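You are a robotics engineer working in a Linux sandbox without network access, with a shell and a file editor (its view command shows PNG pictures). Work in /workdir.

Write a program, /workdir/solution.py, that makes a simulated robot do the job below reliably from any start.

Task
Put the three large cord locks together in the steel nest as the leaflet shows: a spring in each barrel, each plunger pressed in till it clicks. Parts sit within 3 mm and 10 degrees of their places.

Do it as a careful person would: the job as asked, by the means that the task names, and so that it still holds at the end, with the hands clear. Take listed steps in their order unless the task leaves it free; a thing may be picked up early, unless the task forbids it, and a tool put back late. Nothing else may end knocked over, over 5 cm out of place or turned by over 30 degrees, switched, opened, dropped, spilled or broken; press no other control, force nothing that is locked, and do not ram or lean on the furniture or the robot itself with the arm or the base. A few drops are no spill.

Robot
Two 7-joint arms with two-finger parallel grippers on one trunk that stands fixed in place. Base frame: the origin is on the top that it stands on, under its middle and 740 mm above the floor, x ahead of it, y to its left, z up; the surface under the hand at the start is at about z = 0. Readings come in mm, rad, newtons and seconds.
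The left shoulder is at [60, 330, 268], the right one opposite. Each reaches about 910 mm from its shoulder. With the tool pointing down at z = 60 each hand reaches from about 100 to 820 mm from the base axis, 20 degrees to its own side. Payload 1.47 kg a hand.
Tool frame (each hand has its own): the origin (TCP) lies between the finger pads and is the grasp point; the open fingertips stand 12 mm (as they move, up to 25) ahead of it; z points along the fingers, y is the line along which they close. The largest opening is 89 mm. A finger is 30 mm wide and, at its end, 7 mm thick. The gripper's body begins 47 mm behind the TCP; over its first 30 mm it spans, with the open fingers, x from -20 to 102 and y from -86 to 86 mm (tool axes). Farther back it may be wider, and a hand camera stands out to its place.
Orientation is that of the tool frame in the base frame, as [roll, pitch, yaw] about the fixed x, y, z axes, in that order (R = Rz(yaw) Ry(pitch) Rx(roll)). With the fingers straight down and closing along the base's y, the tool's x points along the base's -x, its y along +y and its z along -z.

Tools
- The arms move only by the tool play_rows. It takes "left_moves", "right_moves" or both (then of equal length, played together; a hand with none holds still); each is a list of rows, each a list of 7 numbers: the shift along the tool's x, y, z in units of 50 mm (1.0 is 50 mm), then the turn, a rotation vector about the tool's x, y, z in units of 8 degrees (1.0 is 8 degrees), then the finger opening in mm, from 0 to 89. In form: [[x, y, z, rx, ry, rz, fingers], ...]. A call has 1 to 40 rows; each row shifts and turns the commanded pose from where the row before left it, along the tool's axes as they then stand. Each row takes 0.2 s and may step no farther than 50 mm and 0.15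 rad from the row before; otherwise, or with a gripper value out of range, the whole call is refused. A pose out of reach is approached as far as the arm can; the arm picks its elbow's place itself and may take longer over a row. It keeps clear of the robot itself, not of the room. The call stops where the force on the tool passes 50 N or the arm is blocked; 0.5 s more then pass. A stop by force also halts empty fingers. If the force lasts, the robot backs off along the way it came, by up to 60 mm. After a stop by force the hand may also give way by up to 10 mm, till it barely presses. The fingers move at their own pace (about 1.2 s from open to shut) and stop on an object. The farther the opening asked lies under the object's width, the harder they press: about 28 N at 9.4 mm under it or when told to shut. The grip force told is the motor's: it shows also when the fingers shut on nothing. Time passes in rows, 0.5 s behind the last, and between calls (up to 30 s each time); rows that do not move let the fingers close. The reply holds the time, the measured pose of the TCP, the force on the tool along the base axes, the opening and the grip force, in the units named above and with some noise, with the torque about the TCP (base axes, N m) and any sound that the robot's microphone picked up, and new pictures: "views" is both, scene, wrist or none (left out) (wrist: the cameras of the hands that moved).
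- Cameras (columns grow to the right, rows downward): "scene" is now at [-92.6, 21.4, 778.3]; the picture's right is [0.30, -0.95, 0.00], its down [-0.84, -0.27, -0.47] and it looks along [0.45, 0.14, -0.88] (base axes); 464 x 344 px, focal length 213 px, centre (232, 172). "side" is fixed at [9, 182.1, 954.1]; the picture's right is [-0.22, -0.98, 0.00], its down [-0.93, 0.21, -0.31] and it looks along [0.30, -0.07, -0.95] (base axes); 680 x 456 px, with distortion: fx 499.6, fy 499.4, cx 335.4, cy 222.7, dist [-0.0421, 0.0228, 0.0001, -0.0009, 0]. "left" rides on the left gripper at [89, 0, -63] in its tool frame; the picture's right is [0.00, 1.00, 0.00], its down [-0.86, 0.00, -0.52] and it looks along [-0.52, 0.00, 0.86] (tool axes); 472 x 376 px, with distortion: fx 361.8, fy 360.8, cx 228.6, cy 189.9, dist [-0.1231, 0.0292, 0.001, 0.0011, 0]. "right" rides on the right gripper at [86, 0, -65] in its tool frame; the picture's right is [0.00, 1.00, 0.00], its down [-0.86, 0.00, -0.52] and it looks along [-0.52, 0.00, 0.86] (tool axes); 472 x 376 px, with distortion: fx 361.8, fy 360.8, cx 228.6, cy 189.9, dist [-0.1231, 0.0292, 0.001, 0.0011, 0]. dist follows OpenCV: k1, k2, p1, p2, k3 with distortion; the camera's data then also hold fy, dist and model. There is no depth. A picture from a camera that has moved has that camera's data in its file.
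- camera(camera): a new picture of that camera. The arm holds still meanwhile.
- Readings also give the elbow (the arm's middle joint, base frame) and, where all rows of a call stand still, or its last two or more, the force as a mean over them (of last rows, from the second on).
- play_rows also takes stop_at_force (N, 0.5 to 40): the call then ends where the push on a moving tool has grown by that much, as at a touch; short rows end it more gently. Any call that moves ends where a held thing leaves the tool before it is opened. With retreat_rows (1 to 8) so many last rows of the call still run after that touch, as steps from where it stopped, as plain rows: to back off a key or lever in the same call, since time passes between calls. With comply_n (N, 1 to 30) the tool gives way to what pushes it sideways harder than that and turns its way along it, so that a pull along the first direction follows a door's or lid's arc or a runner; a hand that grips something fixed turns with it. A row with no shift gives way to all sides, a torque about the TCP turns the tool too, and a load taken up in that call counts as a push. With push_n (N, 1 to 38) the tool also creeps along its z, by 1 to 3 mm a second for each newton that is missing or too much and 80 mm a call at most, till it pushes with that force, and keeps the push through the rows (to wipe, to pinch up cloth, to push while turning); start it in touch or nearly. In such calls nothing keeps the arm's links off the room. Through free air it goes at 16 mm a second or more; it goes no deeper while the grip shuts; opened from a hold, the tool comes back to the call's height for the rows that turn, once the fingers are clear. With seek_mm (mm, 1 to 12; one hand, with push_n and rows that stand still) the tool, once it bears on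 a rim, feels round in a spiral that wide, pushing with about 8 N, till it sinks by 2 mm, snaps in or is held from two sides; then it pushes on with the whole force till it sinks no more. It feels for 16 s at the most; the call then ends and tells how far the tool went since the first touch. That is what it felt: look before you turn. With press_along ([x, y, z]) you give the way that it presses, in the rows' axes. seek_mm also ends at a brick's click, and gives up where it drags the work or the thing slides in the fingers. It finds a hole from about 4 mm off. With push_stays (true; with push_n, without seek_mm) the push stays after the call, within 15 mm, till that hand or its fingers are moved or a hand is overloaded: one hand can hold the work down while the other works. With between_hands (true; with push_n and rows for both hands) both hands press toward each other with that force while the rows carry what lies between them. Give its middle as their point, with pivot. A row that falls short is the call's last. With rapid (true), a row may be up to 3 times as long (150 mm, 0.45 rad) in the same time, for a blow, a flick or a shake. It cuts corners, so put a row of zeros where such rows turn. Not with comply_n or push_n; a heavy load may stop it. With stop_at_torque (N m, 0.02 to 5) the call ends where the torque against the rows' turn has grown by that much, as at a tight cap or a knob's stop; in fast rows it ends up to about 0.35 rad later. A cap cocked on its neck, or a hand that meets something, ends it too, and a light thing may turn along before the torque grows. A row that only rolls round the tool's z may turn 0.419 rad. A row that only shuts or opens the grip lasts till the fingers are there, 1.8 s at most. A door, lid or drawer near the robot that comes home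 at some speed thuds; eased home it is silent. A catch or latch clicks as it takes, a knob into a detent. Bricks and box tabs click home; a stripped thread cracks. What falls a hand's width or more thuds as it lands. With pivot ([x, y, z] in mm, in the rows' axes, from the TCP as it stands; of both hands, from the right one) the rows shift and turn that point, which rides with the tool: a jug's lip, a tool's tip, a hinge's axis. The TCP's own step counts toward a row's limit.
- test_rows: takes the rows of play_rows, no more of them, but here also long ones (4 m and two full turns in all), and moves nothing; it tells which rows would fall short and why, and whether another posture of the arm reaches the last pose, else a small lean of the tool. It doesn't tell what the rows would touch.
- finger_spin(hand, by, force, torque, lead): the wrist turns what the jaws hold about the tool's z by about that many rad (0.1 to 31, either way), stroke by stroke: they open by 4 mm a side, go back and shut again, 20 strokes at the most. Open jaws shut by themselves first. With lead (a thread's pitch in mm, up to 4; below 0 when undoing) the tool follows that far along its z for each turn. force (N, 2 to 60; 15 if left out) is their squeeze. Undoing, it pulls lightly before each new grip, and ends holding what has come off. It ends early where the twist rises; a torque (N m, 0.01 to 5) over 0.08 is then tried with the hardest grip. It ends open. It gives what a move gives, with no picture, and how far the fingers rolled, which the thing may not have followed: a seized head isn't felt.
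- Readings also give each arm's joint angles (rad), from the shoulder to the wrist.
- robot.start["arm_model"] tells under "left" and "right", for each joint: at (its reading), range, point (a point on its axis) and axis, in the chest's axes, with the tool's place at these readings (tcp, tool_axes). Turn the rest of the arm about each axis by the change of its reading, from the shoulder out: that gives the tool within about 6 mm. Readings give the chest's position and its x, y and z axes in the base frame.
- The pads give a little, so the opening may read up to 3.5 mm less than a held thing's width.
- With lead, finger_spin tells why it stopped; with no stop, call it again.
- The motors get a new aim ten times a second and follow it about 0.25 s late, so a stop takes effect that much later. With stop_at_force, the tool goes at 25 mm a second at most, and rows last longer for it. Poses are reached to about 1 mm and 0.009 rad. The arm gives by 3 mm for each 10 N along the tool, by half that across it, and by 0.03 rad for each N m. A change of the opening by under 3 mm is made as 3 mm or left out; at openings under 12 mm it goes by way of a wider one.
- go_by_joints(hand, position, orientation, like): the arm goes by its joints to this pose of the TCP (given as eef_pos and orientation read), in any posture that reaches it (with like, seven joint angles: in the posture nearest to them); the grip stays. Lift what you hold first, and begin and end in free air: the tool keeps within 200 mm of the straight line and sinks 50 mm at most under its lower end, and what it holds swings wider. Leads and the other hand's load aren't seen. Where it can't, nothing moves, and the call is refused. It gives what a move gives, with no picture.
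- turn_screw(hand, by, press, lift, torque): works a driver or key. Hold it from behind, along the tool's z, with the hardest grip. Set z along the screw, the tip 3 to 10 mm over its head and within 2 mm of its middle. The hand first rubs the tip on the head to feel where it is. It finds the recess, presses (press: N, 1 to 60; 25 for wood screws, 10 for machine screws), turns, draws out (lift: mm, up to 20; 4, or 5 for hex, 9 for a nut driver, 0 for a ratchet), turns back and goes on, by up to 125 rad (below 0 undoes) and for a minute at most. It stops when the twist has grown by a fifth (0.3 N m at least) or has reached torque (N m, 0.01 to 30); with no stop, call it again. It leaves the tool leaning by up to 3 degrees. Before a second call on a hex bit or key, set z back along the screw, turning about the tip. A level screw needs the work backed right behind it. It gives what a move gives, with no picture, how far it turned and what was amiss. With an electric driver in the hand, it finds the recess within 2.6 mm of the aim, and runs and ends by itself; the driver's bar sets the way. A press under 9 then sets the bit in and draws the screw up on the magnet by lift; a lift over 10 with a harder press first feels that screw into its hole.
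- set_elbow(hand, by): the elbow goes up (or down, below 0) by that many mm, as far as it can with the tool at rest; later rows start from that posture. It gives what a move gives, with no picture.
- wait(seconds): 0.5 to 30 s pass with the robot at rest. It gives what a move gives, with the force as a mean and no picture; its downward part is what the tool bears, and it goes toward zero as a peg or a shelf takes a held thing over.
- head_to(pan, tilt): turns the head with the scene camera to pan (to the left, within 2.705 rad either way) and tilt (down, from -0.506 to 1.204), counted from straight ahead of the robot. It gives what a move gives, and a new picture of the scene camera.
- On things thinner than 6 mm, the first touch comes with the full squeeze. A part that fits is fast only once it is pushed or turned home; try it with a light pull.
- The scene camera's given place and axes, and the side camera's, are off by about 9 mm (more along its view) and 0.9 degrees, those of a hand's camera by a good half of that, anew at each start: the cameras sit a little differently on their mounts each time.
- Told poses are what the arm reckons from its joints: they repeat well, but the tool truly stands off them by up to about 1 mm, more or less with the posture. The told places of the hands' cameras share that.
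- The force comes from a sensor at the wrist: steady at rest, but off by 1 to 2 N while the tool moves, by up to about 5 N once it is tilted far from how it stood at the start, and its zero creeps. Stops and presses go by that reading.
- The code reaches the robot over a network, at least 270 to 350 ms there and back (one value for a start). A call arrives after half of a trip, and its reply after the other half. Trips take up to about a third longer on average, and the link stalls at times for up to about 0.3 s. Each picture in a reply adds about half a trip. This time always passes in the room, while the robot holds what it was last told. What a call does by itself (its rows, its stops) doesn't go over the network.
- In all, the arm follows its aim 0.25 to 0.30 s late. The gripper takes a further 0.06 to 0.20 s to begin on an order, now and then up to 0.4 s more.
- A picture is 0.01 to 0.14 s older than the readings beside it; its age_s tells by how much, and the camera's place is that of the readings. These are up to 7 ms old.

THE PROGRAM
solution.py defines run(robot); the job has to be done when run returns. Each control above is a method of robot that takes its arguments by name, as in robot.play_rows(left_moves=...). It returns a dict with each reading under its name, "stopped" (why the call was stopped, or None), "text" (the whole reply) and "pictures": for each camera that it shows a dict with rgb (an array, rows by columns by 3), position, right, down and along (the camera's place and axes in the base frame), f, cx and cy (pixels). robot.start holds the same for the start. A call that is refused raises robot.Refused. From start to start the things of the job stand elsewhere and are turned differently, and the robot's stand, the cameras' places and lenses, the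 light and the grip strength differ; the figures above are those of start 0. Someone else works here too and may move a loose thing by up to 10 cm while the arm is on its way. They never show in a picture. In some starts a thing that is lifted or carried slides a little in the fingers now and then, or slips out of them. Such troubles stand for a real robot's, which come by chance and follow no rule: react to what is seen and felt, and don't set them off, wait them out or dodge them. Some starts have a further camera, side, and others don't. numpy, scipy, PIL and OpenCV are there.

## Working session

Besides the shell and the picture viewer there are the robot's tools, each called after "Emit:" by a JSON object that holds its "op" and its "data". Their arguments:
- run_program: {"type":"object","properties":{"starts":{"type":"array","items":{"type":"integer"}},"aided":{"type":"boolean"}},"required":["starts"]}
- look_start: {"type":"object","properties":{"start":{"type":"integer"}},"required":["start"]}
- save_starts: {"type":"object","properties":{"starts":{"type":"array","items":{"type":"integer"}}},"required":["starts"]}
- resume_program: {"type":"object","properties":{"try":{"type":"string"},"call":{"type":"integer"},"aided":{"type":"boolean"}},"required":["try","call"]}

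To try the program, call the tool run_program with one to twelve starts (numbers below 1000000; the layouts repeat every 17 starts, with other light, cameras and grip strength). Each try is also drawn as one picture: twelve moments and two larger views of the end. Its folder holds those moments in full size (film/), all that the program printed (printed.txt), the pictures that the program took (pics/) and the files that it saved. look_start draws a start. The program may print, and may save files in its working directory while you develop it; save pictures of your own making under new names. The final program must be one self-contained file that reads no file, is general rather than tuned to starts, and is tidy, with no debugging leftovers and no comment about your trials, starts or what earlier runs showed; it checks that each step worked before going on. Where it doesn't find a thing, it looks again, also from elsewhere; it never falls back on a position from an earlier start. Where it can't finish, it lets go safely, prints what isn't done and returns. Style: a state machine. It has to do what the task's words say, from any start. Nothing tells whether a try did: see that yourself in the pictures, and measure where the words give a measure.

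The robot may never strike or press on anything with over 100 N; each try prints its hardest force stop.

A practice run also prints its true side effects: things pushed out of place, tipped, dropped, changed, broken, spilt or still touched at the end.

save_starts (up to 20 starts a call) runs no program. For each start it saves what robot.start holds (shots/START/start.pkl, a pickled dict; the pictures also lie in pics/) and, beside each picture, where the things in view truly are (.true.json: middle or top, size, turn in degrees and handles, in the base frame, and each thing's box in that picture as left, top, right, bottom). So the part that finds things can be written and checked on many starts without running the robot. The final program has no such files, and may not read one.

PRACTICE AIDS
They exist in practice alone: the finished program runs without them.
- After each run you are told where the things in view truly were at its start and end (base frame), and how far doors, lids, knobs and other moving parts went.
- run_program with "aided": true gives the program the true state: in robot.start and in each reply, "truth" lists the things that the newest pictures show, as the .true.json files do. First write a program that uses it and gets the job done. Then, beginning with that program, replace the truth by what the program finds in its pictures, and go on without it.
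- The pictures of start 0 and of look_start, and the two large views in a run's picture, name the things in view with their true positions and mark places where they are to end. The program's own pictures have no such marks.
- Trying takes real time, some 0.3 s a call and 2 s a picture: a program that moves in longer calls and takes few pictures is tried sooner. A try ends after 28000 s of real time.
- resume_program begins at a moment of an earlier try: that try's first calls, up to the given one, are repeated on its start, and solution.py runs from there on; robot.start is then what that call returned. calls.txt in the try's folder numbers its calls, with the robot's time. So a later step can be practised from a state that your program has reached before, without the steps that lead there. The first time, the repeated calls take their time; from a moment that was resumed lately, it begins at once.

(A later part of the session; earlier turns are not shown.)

View /workdir/v/m.png

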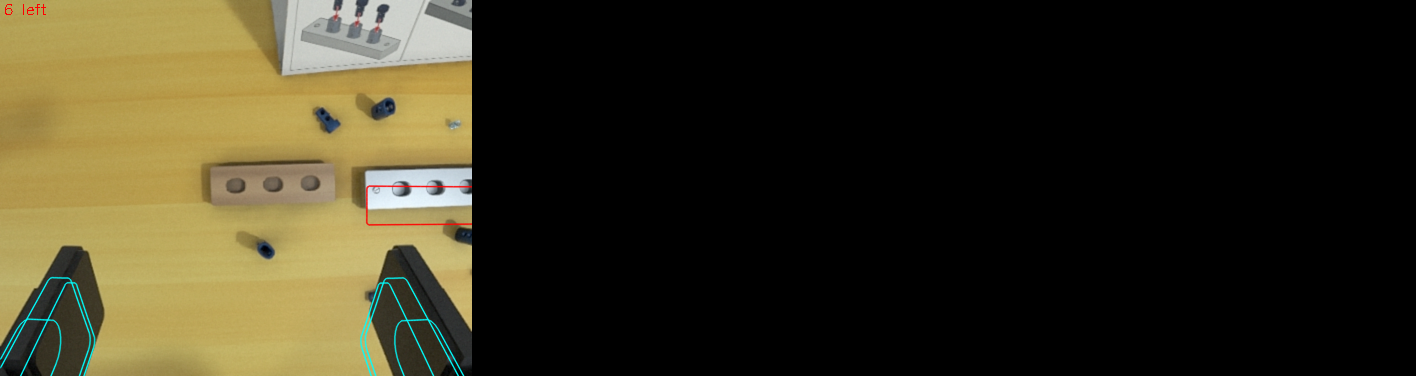

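```bash
cd /workdir && wc -l src/*.py && cat src/80_job.py
```

```text
    23 src/00_head.py
   111 src/10_geom.py
   148 src/20_arm.py
   139 src/25_shapes.py
   205 src/30_view.py
   170 src/40_find.py
   149 src/50_bench.py
   247 src/60_hand.py
    63 src/65_measure.py
   262 src/70_plan.py
   445 src/80_job.py
    97 src/dev.py
    24 src/e1.py
    38 src/e2.py
    48 src/e3.py
    63 src/xarm.py
    44 src/xbase.py
   108 src/xvis.py
  2384 total
# ---------------------------------------------------------------- the job

PATIENCE = 14          # setbacks and detours allowed between two finished steps
MOST_STATES = 220      # states allowed between two finished steps
MOST_PRESS = 43.0      # N


class Job:
    """The state machine: each state is a method that returns the next one."""

    def __init__(self, robot):
        self.robot, readings = robot, dict(robot.start)
        self.hands = left, right = [Hand(robot, side, readings) for side in SIDES]
        left.other, right.other = right, left
        self.bench = self.planner = self.plan = self.release = self.pocket = None
        self.active, self.surveyed = right, False
        self.wanted, self.lost = BARREL, None    # the kind of part needed next; where one went missing
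        self.clicked = set()
        self.troubles = self.states = self.refusals = 0
        self.looked = []

    def run(self):
        state = self.locate
        while state:
            self.states += 1
            try:
                state = state()
            except Setback as trouble:
                print(f"Setback in {state.__name__}: {trouble}")
                self.count_trouble()
                state = self.recover
            if state and (self.troubles > PATIENCE or self.states > MOST_STATES):
                state = self.give_up

    # ---- helpers

    def count_trouble(self):
        self.troubles += 1
        if self.planner:
            self.planner.doubt = 0.6 * (self.troubles - 1)

    def step_done(self):
        self.troubles = self.states = self.planner.doubt = 0
        self.looked = []

    def park(self, hand):
        if np.abs(hand.q - hand.rest_posture).max() > 0.15:
            hand.travel(hand.rest_posture, self.bench.boxes())

    def bring(self, hand, q):
        """Take a hand to a posture, with the other one out of the way."""
        self.park(hand.other)
        self.active = hand
        hand.travel(q, self.bench.boxes())

    def look_at(self, point, distance, tilts, hands=None, yaw_cost=lambda yaw: 0.0, opening=None):
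        """Take a picture of a point with whichever hand and heading suit best, at the first tilt that is in reach."""
        worlds = {hand: hand.obstacles(self.bench.boxes(), hand.other.rest_posture) for hand in hands or self.hands}
        for tilt in np.radians(tilts):
            options = []
            for hand, yaw in itertools.product(worlds, np.radians(np.arange(0, 360, 30))):
                pose = hand.viewing_pose(point, distance, yaw_of(self.bench.nest) + yaw, tilt)
                if tool_room(pose, tool_spheres(max(hand.opening, opening or 0), hand.load), worlds[hand]) > TRAVEL_MARGIN:
                    q, cost = hand.posture_for([pose], worlds[hand])
                    options.append((cost + yaw_cost(yaw) + 0.7 * (hand is not self.active) + self.planner.whim(), hand, q))
            cost, hand, q = min(options, key=lambda option: option[0], default=(np.inf, None, None))
            if np.isfinite(cost):
                self.bring(hand, q)
                if opening is not None:
                    hand.set_fingers(opening)
                return hand.look()
        raise Setback(f"no hand can look at ({point[0]:.0f}, {point[1]:.0f})")

    def choose_rest_posture(self, hand):
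        """A posture away from the nest and on the arm's own side."""
        obstacles, options = Obstacles([*self.bench.boxes(), hand.other.foot]), []
        for radius, heading, height, turn in itertools.product(
                (240, 330), np.radians(np.arange(-100, 101, 20)), (350, 480), (-1.5, 1.5)):
            place = hand.arm.shoulder * [1, 1, 0] + [radius * math.cos(heading), radius * math.sin(heading), height]
            pose = frame(tool_turn(heading + turn), place)
            cost = (0.015 * max(560 - norm(place - self.bench.nest[:3, 3]), 0) + 0.5 * abs(heading)
                    + 0.01 * max(330 - place[1] * np.sign(hand.arm.shoulder[1]), 0))
            if tool_room(pose, tool_spheres(FULL_OPENING), obstacles) > 20:
                q, more = hand.posture_for([pose], obstacles)
                options.append((cost + more, q))
        cost, q = min(options, key=lambda option: option[0], default=(np.inf, None))
        return q if np.isfinite(cost) else hand.q

    def head_view(self, picture):
        view = View(picture)
        view.robot_solids = [s[:3] + s[3] * BALL for hand in self.hands for s in hand.body(hand.q)]
        view.robot_solids += [box.corners for box in TRUNK[:2]]
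        return view

    # ---- getting to know the bench

    def locate(self):
        """Find the nest and the table's edges roughly, from the head; on a second try from three headings."""
        if self.troubles:
            views = [self.head_view(self.active.call("head_to", pan=pan, tilt=1.0)["pictures"]["scene"])
                     for pan in (-0.6, 0.6, 0.0)]
        else:
            views = [self.head_view(self.robot.start["pictures"]["scene"])]
        found = [nest for score, nest in find_nest(views, shift(350), 600, 4) if score > 0.2]
        if not found:
            raise Setback("the head does not see the nest")
        nest = found[self.troubles // 2 % len(found)]
        self.bench = Bench(nest, table_extent(views, nest))
        self.planner = Planner(self.bench, self.hands)
        for hand in self.hands:
            hand.move(raised(hand.aim, max(350 - hand.pose[2, 3], 20)))
        for hand in self.hands:
            hand.rest_posture = self.choose_rest_posture(hand)
        return self.survey

    def survey(self):
        """Look down on the bench with the hands' cameras, and align those cameras."""
        bench = self.bench
        views = [self.look_at(apply(bench.nest, (x, 15, 0)), 420, (0, 15), yaw_cost=lambda yaw: 4 * abs(math.cos(yaw)),
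                              opening=FULL_OPENING) for x in (-240, 0, 240)]
        score, bench.nest = find_nest(views[1:2], bench.nest, 140, 1.5)[0]
        bench.leaflet = fit_leaflet(views, bench.nest)
        if score < 0.6 or bench.leaflet is None:
            raise Setback("the nest or the leaflet does not show")
        close = []
        for hand in (self.active, self.active.other):
            middle = bench.pocket(1, NEST_TOP)[:3, 3]
            first = self.look_at(middle, 220, (5, 15), [hand], lambda yaw: 2 * abs(math.cos(yaw)), FULL_OPENING)
            heading = yaw_of(first.tool) - yaw_of(bench.nest) + np.pi
            second = self.look_at(middle, 190, (31, 20), [hand], lambda yaw: 2 * abs(math.cos(yaw - heading)), 24)
            bench.nest = calibrate(hand, [first, second], bench.nest)
            close += [first, second]
        bench.leaflet = fit_leaflet(views, bench.nest)
        for view in views + close:
            bench.scan(view)
        self.surveyed = True
        self.step_done()
        return self.choose

    def places_to_look(self):
        """Points, with the distance to look from, where the wanted part may be; the likeliest come first."""
        bench = self.bench
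        alike = [part for part in bench.loose if (part.shape is SPRING) == (self.wanted is SPRING)]
        yield from ((part.middle, 190) for part in alike if part.shape is self.wanted or part.seen_from > 300)
        yield from ((place, 190) for place in sorted(bench.puzzles, key=lambda p: norm(p - bench.nest[:3, 3]))[:6])
        for distance, across, along in ((400, (-150, 150, -450, 450), (-150, 60, -300)),
                                        (210, (-100, 100, -290, 290), (0, 130, -130))):
            spots = apply(bench.nest, corners(across, along, [0]))
            yield from ((spot, distance) for spot in spots[np.argsort(norm(spots - bench.nest[:3, 3]))])

    def search(self):
        """Look at one more place for the wanted part."""
        for point, distance in self.places_to_look():
            if all(norm(point - other) > 0.2 * distance or before != distance for other, before in self.looked):
                self.looked.append((point, distance))
                try:
                    self.bench.scan(self.look_at(point, distance, (0, 20, 40), opening=FULL_OPENING))
                except Setback as trouble:
                    print(f"Passed over in search: {trouble}")
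                return self.choose
        print(f"No {self.wanted.name} that can be taken was found.")
        return self.give_up

    # ---- moving the parts

    def choose(self):
        """Pick the next part and its pocket, in the leaflet's order."""
        bench = self.bench
        for self.wanted, self.pocket in itertools.product(LEAFLET_ORDER, range(3)):
            if self.wanted not in bench.stacks[self.pocket]:
                parts = sorted((part for part in bench.loose if part.shape is self.wanted),
                               key=lambda part: norm(part.middle - bench.nest[:3, 3]) + 100 * self.planner.whim())
                self.plan = self.planner.plan(parts, self.pocket, lambda hand, grasp: 0.7 * (hand is not self.active))
                return self.approach if self.plan else self.search
            if self.wanted is PLUNGER and self.pocket not in self.clicked:
                return self.press
        return self.finish

    def approach(self):
        """Hover over the part and look at it from close by."""
        plan, bench = self.plan, self.bench
        hand, grasp = plan.hand, plan.grasp
        obstacles = hand.obstacles(bench.boxes(without=plan.part), hand.other.rest_posture)
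        q, _ = self.planner.descent(hand, grasp.entry, hover_over(plan.part, grasp), grasp.opening, obstacles)
        if q is None:
            raise Setback(f"the {plan.part} is out of reach")
        self.bring(hand, q)
        hand.set_fingers(grasp.opening)
        bench.scan(hand.look())
        part = min(bench.loose, key=lambda part: norm(part.middle - plan.part.middle), default=None)
        if not part or part.shape is not plan.part.shape or norm(part.middle - plan.part.middle) > 25:
            self.lost = plan.part.middle
            raise Setback(f"the {plan.part} is no longer there")
        if part is plan.part:
            bench.scan(self.look_at(part.middle, 170, (10, 25, 40), [hand], opening=FULL_OPENING))
            part = min(bench.loose, key=lambda part: norm(part.middle - plan.part.middle), default=None)
            if not part or part is plan.part or part.shape is not plan.part.shape:
                bench.loose = [other for other in bench.loose if other is not plan.part]
                raise Setback(f"the {plan.part} does not show clearly")

        def bias(_, other):
            return 4 * gap_between(other.pose, grasp.pose)[1]

        if plan.target.resting:
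            self.plan = self.planner.best(part, lambda _: [plan.target], [hand], part, bias)
        else:
            self.plan = self.planner.direct(part, self.pocket, [hand], part, bias)
        if not self.plan or self.plan.cost > plan.cost + 3:
            self.count_trouble()
            return self.choose
        return self.take

    def take(self):
        """Come down on the part, pinch it and lift it."""
        plan, bench = self.plan, self.bench
        hand, part, grasp = plan.hand, plan.part, plan.grasp
        above = hover_over(part, grasp)
        obstacles = hand.obstacles(bench.boxes(without=part))
        distance, angle = gap_between(hand.aim, above)
        if distance > 20 or angle > 0.35 or not hand.can_glide(hand.q, [above, grasp.entry], obstacles):
            self.bring(hand, self.planner.descent(hand, grasp.entry, above, grasp.opening, obstacles)[0])
        hand.set_fingers(grasp.opening)
        hand.move(above)
        self.lost = part.middle
        if hand.feel(raised(grasp.entry, 2.5 if part.lying else 0), 4, 3):
            raise Setback(f"the fingers met something on their way down to the {part}")
        lift = 0.0
        if part.lying:
            if hand.feel(raised(grasp.entry, -3), 2.5, 0.8):
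                lift = hand.aim[2, 3] + 0.9 - grasp.entry[2, 3]
            hand.move(raised(grasp.entry, lift))
        if gap_between(grasp.entry, grasp.pose)[0] > 0:
            hand.move(raised(grasp.pose, lift), 1.5)
        hand.set_fingers(0)
        print("grip", hand.opening, round(lift, 1), (inv(grasp.pose) @ hand.pose)[:3, 3], hand.force)  # DEBUG
        if not grasp.width - 3.5 < hand.opening < grasp.width + 1.5:
            raise Setback(f"the fingers did not close on the {part}")
        hand.load = Load(part.shape, centre_in_jaws(inv(hand.pose) @ raised(part.pose, lift), part.shape), grasp.width)
        bench.loose.remove(part)
        self.refusals = 0
        hand.move(carrying_hover(hand.aim, hand.load, part.spot[2, 3] + HOVER_OVER_TABLE), 15)
        return self.carry

    def carry(self):
        """Take the part over its target and check how it sits in the fingers."""
        plan, bench = self.plan, self.bench
        hand = plan.hand
        release, q, _ = self.planner.landing(hand, hand.load, plan.target, hand.obstacles(bench.boxes(), hand.other.rest_posture))
        if q is None:
            self.refusals += 2
            raise Setback(f"the {hand.load.shape.name} cannot be brought to its place")
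        self.bring(hand, q)
        view, before = hand.look(), bench.nest
        hand.check_load()
        if plan.target.resting:
            bench.scan(view)
            if any(norm((part.middle - release[:3, 3])[:2]) < 45 for part in bench.loose):
                self.refusals += 2
                raise Setback("the place on the table is taken")
            self.release = release
            return self.set_down
        in_tool, match = measure_load(view, hand.load, () if hand.load.shape is SPRING else bench.dark_solids())
        print("load", round(match, 2), (in_tool - hand.load.in_tool)[:3, 3], np.degrees(to_rotvec(in_tool[:3, :3] @ hand.load.in_tool[:3, :3].T)), hand.opening)  # DEBUG
        hand.load.in_tool = in_tool
        measure_nest(view, bench)
        print("nest", (inv(before) @ bench.nest)[:3, 3])  # DEBUG
        moved = bench.nest @ inv(before)
        plan.target.poses, self.release = [moved @ pose for pose in plan.target.poses], moved @ release
        return self.insert

    def let_go(self, hand, level):
        hand.set_fingers(hand.load.width + OPEN_TO_LEAVE)
        hand.load = self.lost = None
        hand.move(raised(hand.aim, 14), 7)
        hand.move(hover(hand.aim, level))

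    def set_down(self):
        """Lower the part till it meets the table, and let go."""
        hand = self.plan.hand
        goal = self.release @ inv(hand.load.in_tool)
        hand.move(raised(goal, 12), 15)
        hand.feel(raised(goal, -4), 2.5, 1.0)
        print("set down at", (hand.pose - goal)[:3, 3])  # DEBUG
        hand.check_load()
        self.let_go(hand, HOVER_OVER_TABLE)
        self.bench.loose.append(replace(self.plan.target.resting))
        self.count_trouble()
        return self.choose

    def insert(self):
        """Lower the part into its pocket or barrel, giving way to the chamfers, and let go."""
        bench, hand = self.bench, self.plan.hand
        shape = hand.load.shape
        goal = self.release @ inv(hand.load.in_tool)
        foot = apply(inv(bench.nest) @ self.release, np.vstack(shape.solids))[:, 2].min()
        depth = (NEST_TOP if shape is BARREL else MOUTH) - foot
        hand.move(raised(goal, depth + 8), 15)
        hand.idle_force = hand.force
        for _ in range(5):
            blocked = hand.feel(raised(goal, -2 if foot < POCKET_FLOOR + 1 else 0), 3, 1.2)
            hand.check_load()
            short = hand.pose[2, 3] - goal[2, 3]
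            print("insert", blocked, (inv(bench.nest)[:3, :3] @ (hand.pose - goal)[:3, 3]), hand.force)  # DEBUG
            if not blocked or short < 1.2:
                break
            stop = hand.aim
            hand.glide(raised(stop, -3))
            aside = shift(*np.clip(0.4 * (hand.force - hand.idle_force)[:2], -1, 1))
            print("   leaned", (inv(bench.nest)[:3, :3] @ (hand.pose - goal)[:3, 3]), inv(bench.nest)[:3, :3] @ (hand.force - hand.idle_force))  # DEBUG
            goal = aside @ goal
            hand.glide(aside @ raised(stop, hand.pose[2, 3] - stop[2, 3] + 0.5))
        if short > 1.2 and depth - short < 0.55 * depth + 1:
            self.refusals += 1
            raise Setback(f"the {shape.name} does not go in")
        hand.look()  # DEBUG
        self.let_go(hand, HOVER_OVER_NEST)
        bench.stacks[self.pocket][shape] = shift((self.pocket - 1) * POCKET_PITCH, 0, SEATS[shape])
        return self.check_seat

    def check_seat(self):
        """See that the part just let go sits at its place; where the picture leaves a doubt, feel for its top."""
        bench, stack = self.bench, self.bench.stacks[self.pocket]
        shape = PLUNGER if PLUNGER in stack else BARREL
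        view = self.active.look()
        bench.scan(view)
        high, match = measure_seat(view, bench, self.pocket, shape)
        print("seat", round(high, 1), round(match, 2))  # DEBUG
        if shape is BARREL and (match < 0.55 or abs(high) > 1.5):
            _, top, _ = self.bear_down(MOUTH, 7.0)
            if abs(top - MOUTH) > 1.8:
                stack.clear()
                self.lost = bench.pocket(self.pocket)[:3, 3]
                raise Setback(f"the barrel does not sit in pocket {self.pocket + 1}")
        self.step_done()
        return self.choose

    def bear_down(self, level, most):
        """Press with shut fingertips on a top expected at a level, till it clicks or takes `most` newtons.

        Gives the top's level at the first touch and at the end, and whether a click was heard.
        """
        bench, options = self.bench, []
        top = bench.pocket(self.pocket, level)[:3, 3]
        for hand, yaw in itertools.product(self.hands, np.radians(np.arange(0, 360, 90))):
            pose = pinch_pose(top + UP * FINGER_ROUNDING, yaw_of(bench.nest) + yaw, 0, 0, 0)
            obstacles = hand.obstacles(bench.boxes(), hand.other.rest_posture)
            q, cost = hand.posture_for([raised(pose, 32), raised(pose, -10)], obstacles)
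            options.append((cost + 0.2 * abs(math.sin(yaw)) + 1.5 * (hand is not self.active) + self.planner.whim(), hand, pose, q))
        _, hand, pose, q = min(options, key=lambda option: option[0])
        if q is None:
            raise Setback(f"no hand can press on pocket {self.pocket + 1}")
        self.bring(hand, q)
        hand.set_fingers(0)
        before = bench.nest
        measure_nest(hand.look(), bench)
        pose = bench.nest @ inv(before) @ pose
        hand.move(raised(pose, 15))
        hand.idle_force, click = hand.force, False
        touched = hand.feel(raised(pose, -7), 2.5, 1.2)
        first = hand.pose[2, 3] - pose[2, 3] + level
        for _ in range(16 if touched else 0):
            missing = most - (hand.force - hand.idle_force)[2]
            if click or missing < 0:
                break
            reply = hand.lean(min(3.5, 0.8 + missing / 3.3), pose[:2, 3])
            print("   lean", (hand.pose - pose)[:3, 3], hand.force - hand.idle_force, reply.get("heard"))  # DEBUG
            click = any(word in str(reply.get("heard")) for word in ("snap", "click"))
            if reply["stopped"]:
                break
        last = hand.pose[2, 3] - pose[2, 3] + level
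        hand.glide(between(hand.aim, raised(pose, last - level + 3), 1), 4)
        hand.move(raised(pose, 32))
        print("pressed", round(first, 1), round(last, 1), click)  # DEBUG
        return first, last, click

    def press(self):
        """Press the plunger till it clicks."""
        level = SEATS[PLUNGER] + PLUNGER.height
        _, _, click = self.bear_down(level, MOST_PRESS)
        if not click:
            raise Setback(f"the plunger in pocket {self.pocket + 1} did not click")
        self.clicked.add(self.pocket)
        self.step_done()
        return self.choose

    # ---- troubles and endings

    def recover(self):
        """Get the hand clear, and go on with what it holds or look for what was lost."""
        if not self.surveyed:
            return self.locate
        hand = self.active
        if hand.load and hand.opening < hand.load.width - 4.5:
            hand.load, self.lost = None, hand.pose[:3, 3] * [1, 1, 0]
        if not hand.load and hand.grip == 0 and hand.opening > 1:
            hand.set_fingers(min(hand.opening + OPEN_TO_LEAVE, FULL_OPENING))
        clear = carrying_hover(hand.aim, hand.load, HOVER_OVER_NEST) if hand.load else hover(hand.aim, HOVER_OVER_NEST)
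        hand.move(clear, 10)
        if hand.load:
            if self.refusals >= 2:
                self.plan.target, self.refusals = self.planner.put_aside(hand), 0
                if not self.plan.target:
                    return self.give_up
            return self.carry
        if self.lost is not None:
            place, self.lost = self.lost, None
            self.bench.scan(self.look_at(place, 330, (0, 20, 40), opening=FULL_OPENING))
        return self.choose

    def finish(self):
        """Take the hands away."""
        for hand in self.hands:
            self.park(hand)
        print("All three cord locks are together.")

    def give_up(self):
        """Put down what is held, take the hands away and tell what is left to do."""
        hand = self.active
        try:
            if hand.load:
                self.plan.target = self.planner.put_aside(hand) or self.plan.target
                if self.plan.target and self.plan.target.resting:
                    self.carry()()
            if self.bench:
                for hand in self.hands:
                    self.park(hand)
        except Setback as trouble:
            print(f"Setback in give_up: {trouble}")
        for pocket in range(3):
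            stack = self.bench.stacks[pocket] if self.bench else {}
            missing = [f"no {shape.name}" for shape in LEAFLET_ORDER if shape not in stack]
            if pocket not in self.clicked:
                print(f"Not done: cord lock {pocket + 1} has {', '.join(missing) or 'not clicked'}.")


def centre_in_jaws(in_tool, shape):
    """A pinched part's pose in the tool frame, once the pads have centred it and squared it to themselves."""
    turn, middle = in_tool[:3, :3], apply(in_tool, UP * shape.height / 2)
    if abs(turn[1, 2]) < 0.5:
        turn = from_rotvec(np.cross(unit([0, 1, 0] - turn[:, 2] * turn[1, 2]), [0, 1, 0])) @ turn
    return frame(turn, middle * [1, 0, 1] - turn[:, 2] * shape.height / 2)


def run(robot):
    Job(robot).run()
```

```bash
cd /workdir && cat src/70_plan.py
```

```text
# ---------------------------------------------------------------- planning a part's way

HOVER_OVER_TABLE, HOVER_OVER_NEST = 52.0, 72.0
FINGER_CORNER, FINGER_ROUNDING = 12.0, 3.85    # where the fingertip's corners are, and their radius
OPEN_TO_LEAVE = 5.0

# Ways to vary a pinch: the tool's pitch in degrees, how far the part is from the fingertip's middle, and the cost.
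LEVEL_PINCHES = ((0, 0, 0), (0, 4, 0.15), (0, 8, 0.4), (0, 9.5, 0.6), (0, 11, 0.9), (0, 12.5, 1.5))
CORNER_PINCHES = ((20, 12, 0.9), (32, 12, 1.3), (45, 12, 2.0))
LEANING_PINCHES = ((15, 6, 0.5), (32, 9, 1.2), (30, 14, 2.5))


@dataclass
class Grasp:
    pose: np.ndarray
    width: float
    cost: float
    opening: float = 0.0
    entry: np.ndarray = None    # where the fingers come down, if need be a little beside the pose


@dataclass
class Target:
    """Where to let a part go: the poses to try, lowest first. On the table it is also known as a resting part."""
    poses: list
    cost: float = 0.0
    resting: Part = None

    def suits(self, load):
        """Whether the fingers would point down far enough, and close along a level line."""
        _, closing, pointing = (self.poses[0] @ inv(load.in_tool))[2, :3]
        return abs(closing) < 0.1 and pointing < -math.cos(rad(75 if self.resting else 57))


@dataclass
class Plan:
    hand: Hand
    part: Part
    grasp: Grasp
    target: Target
    cost: float


def pinch_pose(point, yaw, pitch, across, width):
    """The tool's pose with `point` just behind the fingertips, `across` from their middle."""
    turn = tool_turn(yaw, pitch)
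    return frame(turn, point - turn @ [across, 0, tip_reach(width) - FINGER_ROUNDING])


def pinches(point, yaw, width, cost, styles):
    """Grasps at a point, with the camera on either side and the fingers shifted or leaning either way."""
    for turn, (pitch, across, more) in itertools.product((0, np.pi), styles):
        for sign in (1, -1) if across else (1,):
            yield Grasp(pinch_pose(point, yaw + turn, sign * rad(pitch), -sign * across, width), width, cost + more)


def standing_grasps(part):
    shape, heading = part.shape, yaw_of(part.spot)
    point = apply(part.spot, UP * (shape.height - shape.bite + FINGER_ROUNDING))
    length, width, _ = np.ptp(shape.solids[0 if part.rest == "inverted" else -1], axis=0)
    ways = [(yaw, width, 0) for yaw in range(0, 180, 15)] if shape is SPRING else [(0, width, 0), (90, length, 2)]
    for yaw, size, cost in ways:
        yield from pinches(point, heading + rad(yaw), size, cost, LEVEL_PINCHES + CORNER_PINCHES + LEANING_PINCHES)


def lying_grasps(part):
    shape, heading = part.shape, yaw_of(part.spot)
    foot_width, width = (np.ptp(shape.solids[k], axis=0)[int(part.rest == "edge")] for k in (0, -1))

    def at(station):
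        return np.r_[apply(part.pose, UP * station)[:2], part.spot[2, 3] + FINGER_ROUNDING + 0.8]

    # With a corner of the fingers at its top and the tool leaning far over, a part can be stood up in one go.
    for end in (0, 1) if shape is SPRING else (0,):
        point = at(shape.station if end else shape.height - shape.station)
        for turn, pitch, cost in ((0, 55, 0), (0, 63, 0.3), (0, 47, 0.3), (0, 73, 1.2), (1, -30, 2)):
            across = -math.copysign(FINGER_CORNER, pitch)
            yield Grasp(pinch_pose(point, heading + (turn + end) * np.pi, rad(pitch), across, width), width, cost)
    styles = LEVEL_PINCHES + CORNER_PINCHES
    yield from pinches(at(shape.height * (0.86 if shape is PLUNGER else 0.5)), heading, width, 0, styles)
    yield from pinches(at(shape.height / 2), heading + np.pi / 2, shape.height, 1.2, styles)
    for grasp in pinches(at(5), heading, foot_width, 1.0, LEVEL_PINCHES):
        if apply(inv(part.pose), grasp.pose[:3, 3])[2] < 0:
            yield grasp


def roomy_grasps(part, boxes, racks):
    """The grasps that keep the open fingers off what stands round a part; tight ones cost more.

    Hard by a wall the fingers come down beside their place and slide in, which may ease a rack back a hair.
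    """
    boxes = [box for box in boxes if box.corners[:, 2].max() > part.spot[2, 3] + 1]
    walls, firm = Obstacles(boxes), Obstacles([box.with_margin(-2) if box in racks else box for box in boxes])
    for grasp in lying_grasps(part) if part.lying else standing_grasps(part):
        options, sideways = [], unit(np.cross(grasp.pose[:3, 1], UP))
        for play, aside, cost in ((9.0, 0, 0.0), (5.5, 0, 0.5), (9.0, 4, 1.8), (9.0, -4, 1.8)):
            spheres, entry = tool_spheres(grasp.width + play), shift(*aside * sideways) @ grasp.pose
            room = tool_room(entry, spheres, walls)
            if room >= 0 and (not aside or tool_room(grasp.pose, spheres, firm) >= 0):
                cost += grasp.cost + max(2.5 - room, 0)
                options.append(replace(grasp, cost=cost, opening=grasp.width + play, entry=entry))
                if room > 2:
                    break
        if options:
            yield min(options, key=lambda option: option.cost)


def nest_targets(bench, part, pocket, grasp):
    """Where a part so grasped may be let go in a pocket."""
    if part.shape is not SPRING:
        levels = np.arange(3) * 3 + (POCKET_FLOOR if part.shape is BARREL else MOUTH - 14)
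        return [Target([bench.pocket(pocket, z) @ planar(0, 0, yaw) for z in levels]) for yaw in (0, np.pi)]
    # A spring is the same all round and from both ends; the fingers best close across the bore's narrow way.
    in_tool = inv(grasp.pose) @ part.pose
    stand = np.eye(4) if in_tool[2, 2] < 0 else frame(rot_x(np.pi), UP * SPRING.height)
    closing = inv(in_tool @ inv(stand))[:2, 1]
    across = np.pi / 2 - math.atan2(closing[1], closing[0])
    return [Target([bench.pocket(pocket, MOUTH - depth) @ planar(0, 0, across + yaw) @ stand for depth in (6, 4.5, 3)],
                   2.0 * math.sin(yaw) ** 2) for yaw in np.radians(np.arange(0, 360, 30))]


def hover(pose, level):
    """The tool's pose straight above, with the fingertips at a level."""
    lowest = apply(pose, corners((-16, 16), [0], [tip_reach(15)]))[:, 2].min()
    return raised(pose, max(level - lowest, 15))


def carrying_hover(pose, load, level):
    lowest = apply(pose @ load.in_tool, np.vstack(load.shape.solids))[:, 2].min()
    return hover(raised(pose, max(level - lowest - 15, 0)), level)


def hover_over(part, grasp):
    return hover(grasp.entry, part.spot[2, 3] + HOVER_OVER_TABLE)


def no_bias(hand, grasp):
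    return 0.0


class Planner:
    """Finds hands, grasps and places that are within reach and clear of everything."""

    def __init__(self, bench, hands):
        self.bench, self.hands = bench, hands
        self.chance, self.doubt = np.random.default_rng(1), 0.0

    def whim(self):
        """A chance cost, which grows with the setbacks so that a failed choice is not made over and over."""
        return self.doubt * self.chance.random()

    @staticmethod
    def descent(hand, pose, above, opening, obstacles, load=None):
        """The posture to hover in, and its cost, if the tool can come straight down from there to a pose."""
        fingers = tool_spheres(opening)
        if pose[2, 2] > -0.25 or any(tool_room(raised(pose, lift), fingers, obstacles) < 0 for lift in (0, 7, 15, 28)):
            return None, np.inf
        if tool_room(above, tool_spheres(opening, load), obstacles) < 3:
            return None, np.inf
        return hand.posture_for([above, pose], obstacles)

    def landing(self, hand, load, target, obstacles):
        """The lowest of a target's poses that the hand can bring its load to, the posture above it and the cost."""
        fingers = np.vstack([finger_spheres(load.width), tool_spheres(load.width + OPEN_TO_LEAVE)])
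        for rank, release in enumerate(target.poses):
            pose = release @ inv(load.in_tool)
            if target.resting:
                pose = raised(pose, max(0.5 - tool_room(pose, fingers, Obstacles([TABLE])), 0))
            if tool_room(pose, fingers, obstacles) >= 0:
                above = carrying_hover(pose, load, HOVER_OVER_TABLE if target.resting else HOVER_OVER_NEST)
                q, cost = self.descent(hand, pose, above, load.width + OPEN_TO_LEAVE, obstacles, load)
                drop, tilt = (pose @ load.in_tool)[2, 3] - release[2, 3], math.acos(np.clip(-pose[2, 2], -1, 1))
                cost += 0.5 * drop if target.resting else 9 * max(tilt - rad(40), 0)
                return release, q, cost + target.cost + 0.4 * rank
        return None, None, np.inf

    def best(self, part, targets, hands, lifted, bias=no_bias):
        """The cheapest plan that takes a part to one of `targets(grasp)`, or None."""
        boxes, best = self.bench.boxes(without=lifted), None
        worlds = {hand: hand.obstacles(boxes, hand.other.rest_posture) for hand in hands}
        options = [(grasp.cost + bias(hand, grasp) + self.whim(), hand, grasp)
                   for grasp in roomy_grasps(part, boxes, self.bench.racks) for hand in hands]
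        for base, hand, grasp in sorted(options, key=lambda option: option[0]):
            if best and base + 0.6 > best.cost:
                break
            load, obstacles = Load(part.shape, inv(grasp.pose) @ part.pose, grasp.width), worlds[hand]
            suitable = [target for target in targets(grasp) if target.suits(load)]
            if not suitable:
                continue
            base += self.descent(hand, grasp.entry, hover_over(part, grasp), grasp.opening, obstacles)[1]
            for target in sorted(suitable, key=lambda target: target.cost):
                if base + target.cost + 0.3 < (best.cost if best else np.inf):
                    cost = base + self.landing(hand, load, target, obstacles)[2]
                    if cost < (best.cost if best else np.inf):
                        best = Plan(hand, part, grasp, target, cost)
        return best

    def direct(self, part, pocket, hands, lifted, bias=no_bias):
        return self.best(part, lambda grasp: nest_targets(self.bench, part, pocket, grasp), hands, lifted, bias)

    def free_spots(self, lifted):
        """Places on the table with room all round, the handiest first."""
        obstacles = Obstacles([box for box in self.bench.boxes(without=lifted) if box is not TABLE])
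        spots = grid(self.bench.nest, 300, 30, 10).reshape(-1, 3)
        spots = spots[self.bench.on_table(spots, 120)]
        gaps = obstacles.room(spots[:, None], np.zeros(1))
        cost = norm(spots - self.bench.nest[:3, 3]) - 2.5 * np.minimum(gaps, 70) + 2 * np.maximum(260 - norm(spots), 0)
        chosen = []
        for spot in spots[np.argsort(cost)][gaps[np.argsort(cost)] > 35]:
            if all(norm(spot - other) > 70 for other in chosen):
                chosen.append(spot)
        return chosen[:6]

    def table_targets(self, shape, spot):
        rests = {BARREL: ["upright", "flat", "edge"], SPRING: ["upright", "flat"], PLUNGER: ["flat", "edge"]}[shape]
        for rest, yaw in itertools.product(rests, np.radians(np.arange(0, 360, 45))):
            resting = Part(shape, rest, planar(*spot[:2], yaw_of(self.bench.nest) + yaw))
            yield Target([resting.pose], 0.0, resting)

    def staged(self, part, pocket, bias):
        """A plan that sets a part down on the table so that it can go from there into the nest, or None."""
        if not self.best(part, lambda grasp: [Target([raised(part.pose, 60)], 0, part)], self.hands, part):
            return None
        for spot in self.free_spots(part):
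            targets = []
            for target in self.table_targets(part.shape, spot):
                onward = self.direct(target.resting, pocket, self.hands, part)
                if onward:
                    targets.append(replace(target, cost=onward.cost))
            plan = self.best(part, lambda grasp: targets, self.hands, part, bias)
            if plan:
                return plan
        return None

    def put_aside(self, hand):
        """A target on the table for what a hand holds, or None."""
        obstacles = hand.obstacles(self.bench.boxes(), hand.other.rest_posture)
        for spot in self.free_spots(None):
            options = [(self.landing(hand, hand.load, target, obstacles)[2], target)
                       for target in self.table_targets(hand.load.shape, spot) if target.suits(hand.load)]
            cost, target = min(options, key=lambda option: option[0], default=(np.inf, None))
            if np.isfinite(cost):
                return target
        return None

    def plan(self, parts, pocket, bias):
        """A plan for one of the parts: straight into the nest if that is handy, or else by way of the table."""
        best = None
        for part in parts:
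            plan = self.direct(part, pocket, self.hands, part, bias)
            best = plan if plan and not (best and best.cost < plan.cost) else best
            if best and best.cost < 2.5 + self.doubt:
                break
        if best and best.cost < 4.5 + self.doubt:
            return best
        for part in parts:
            staged = self.staged(part, pocket, bias)
            if staged and not (best and best.cost < staged.cost + 2):
                return staged
        return best
```

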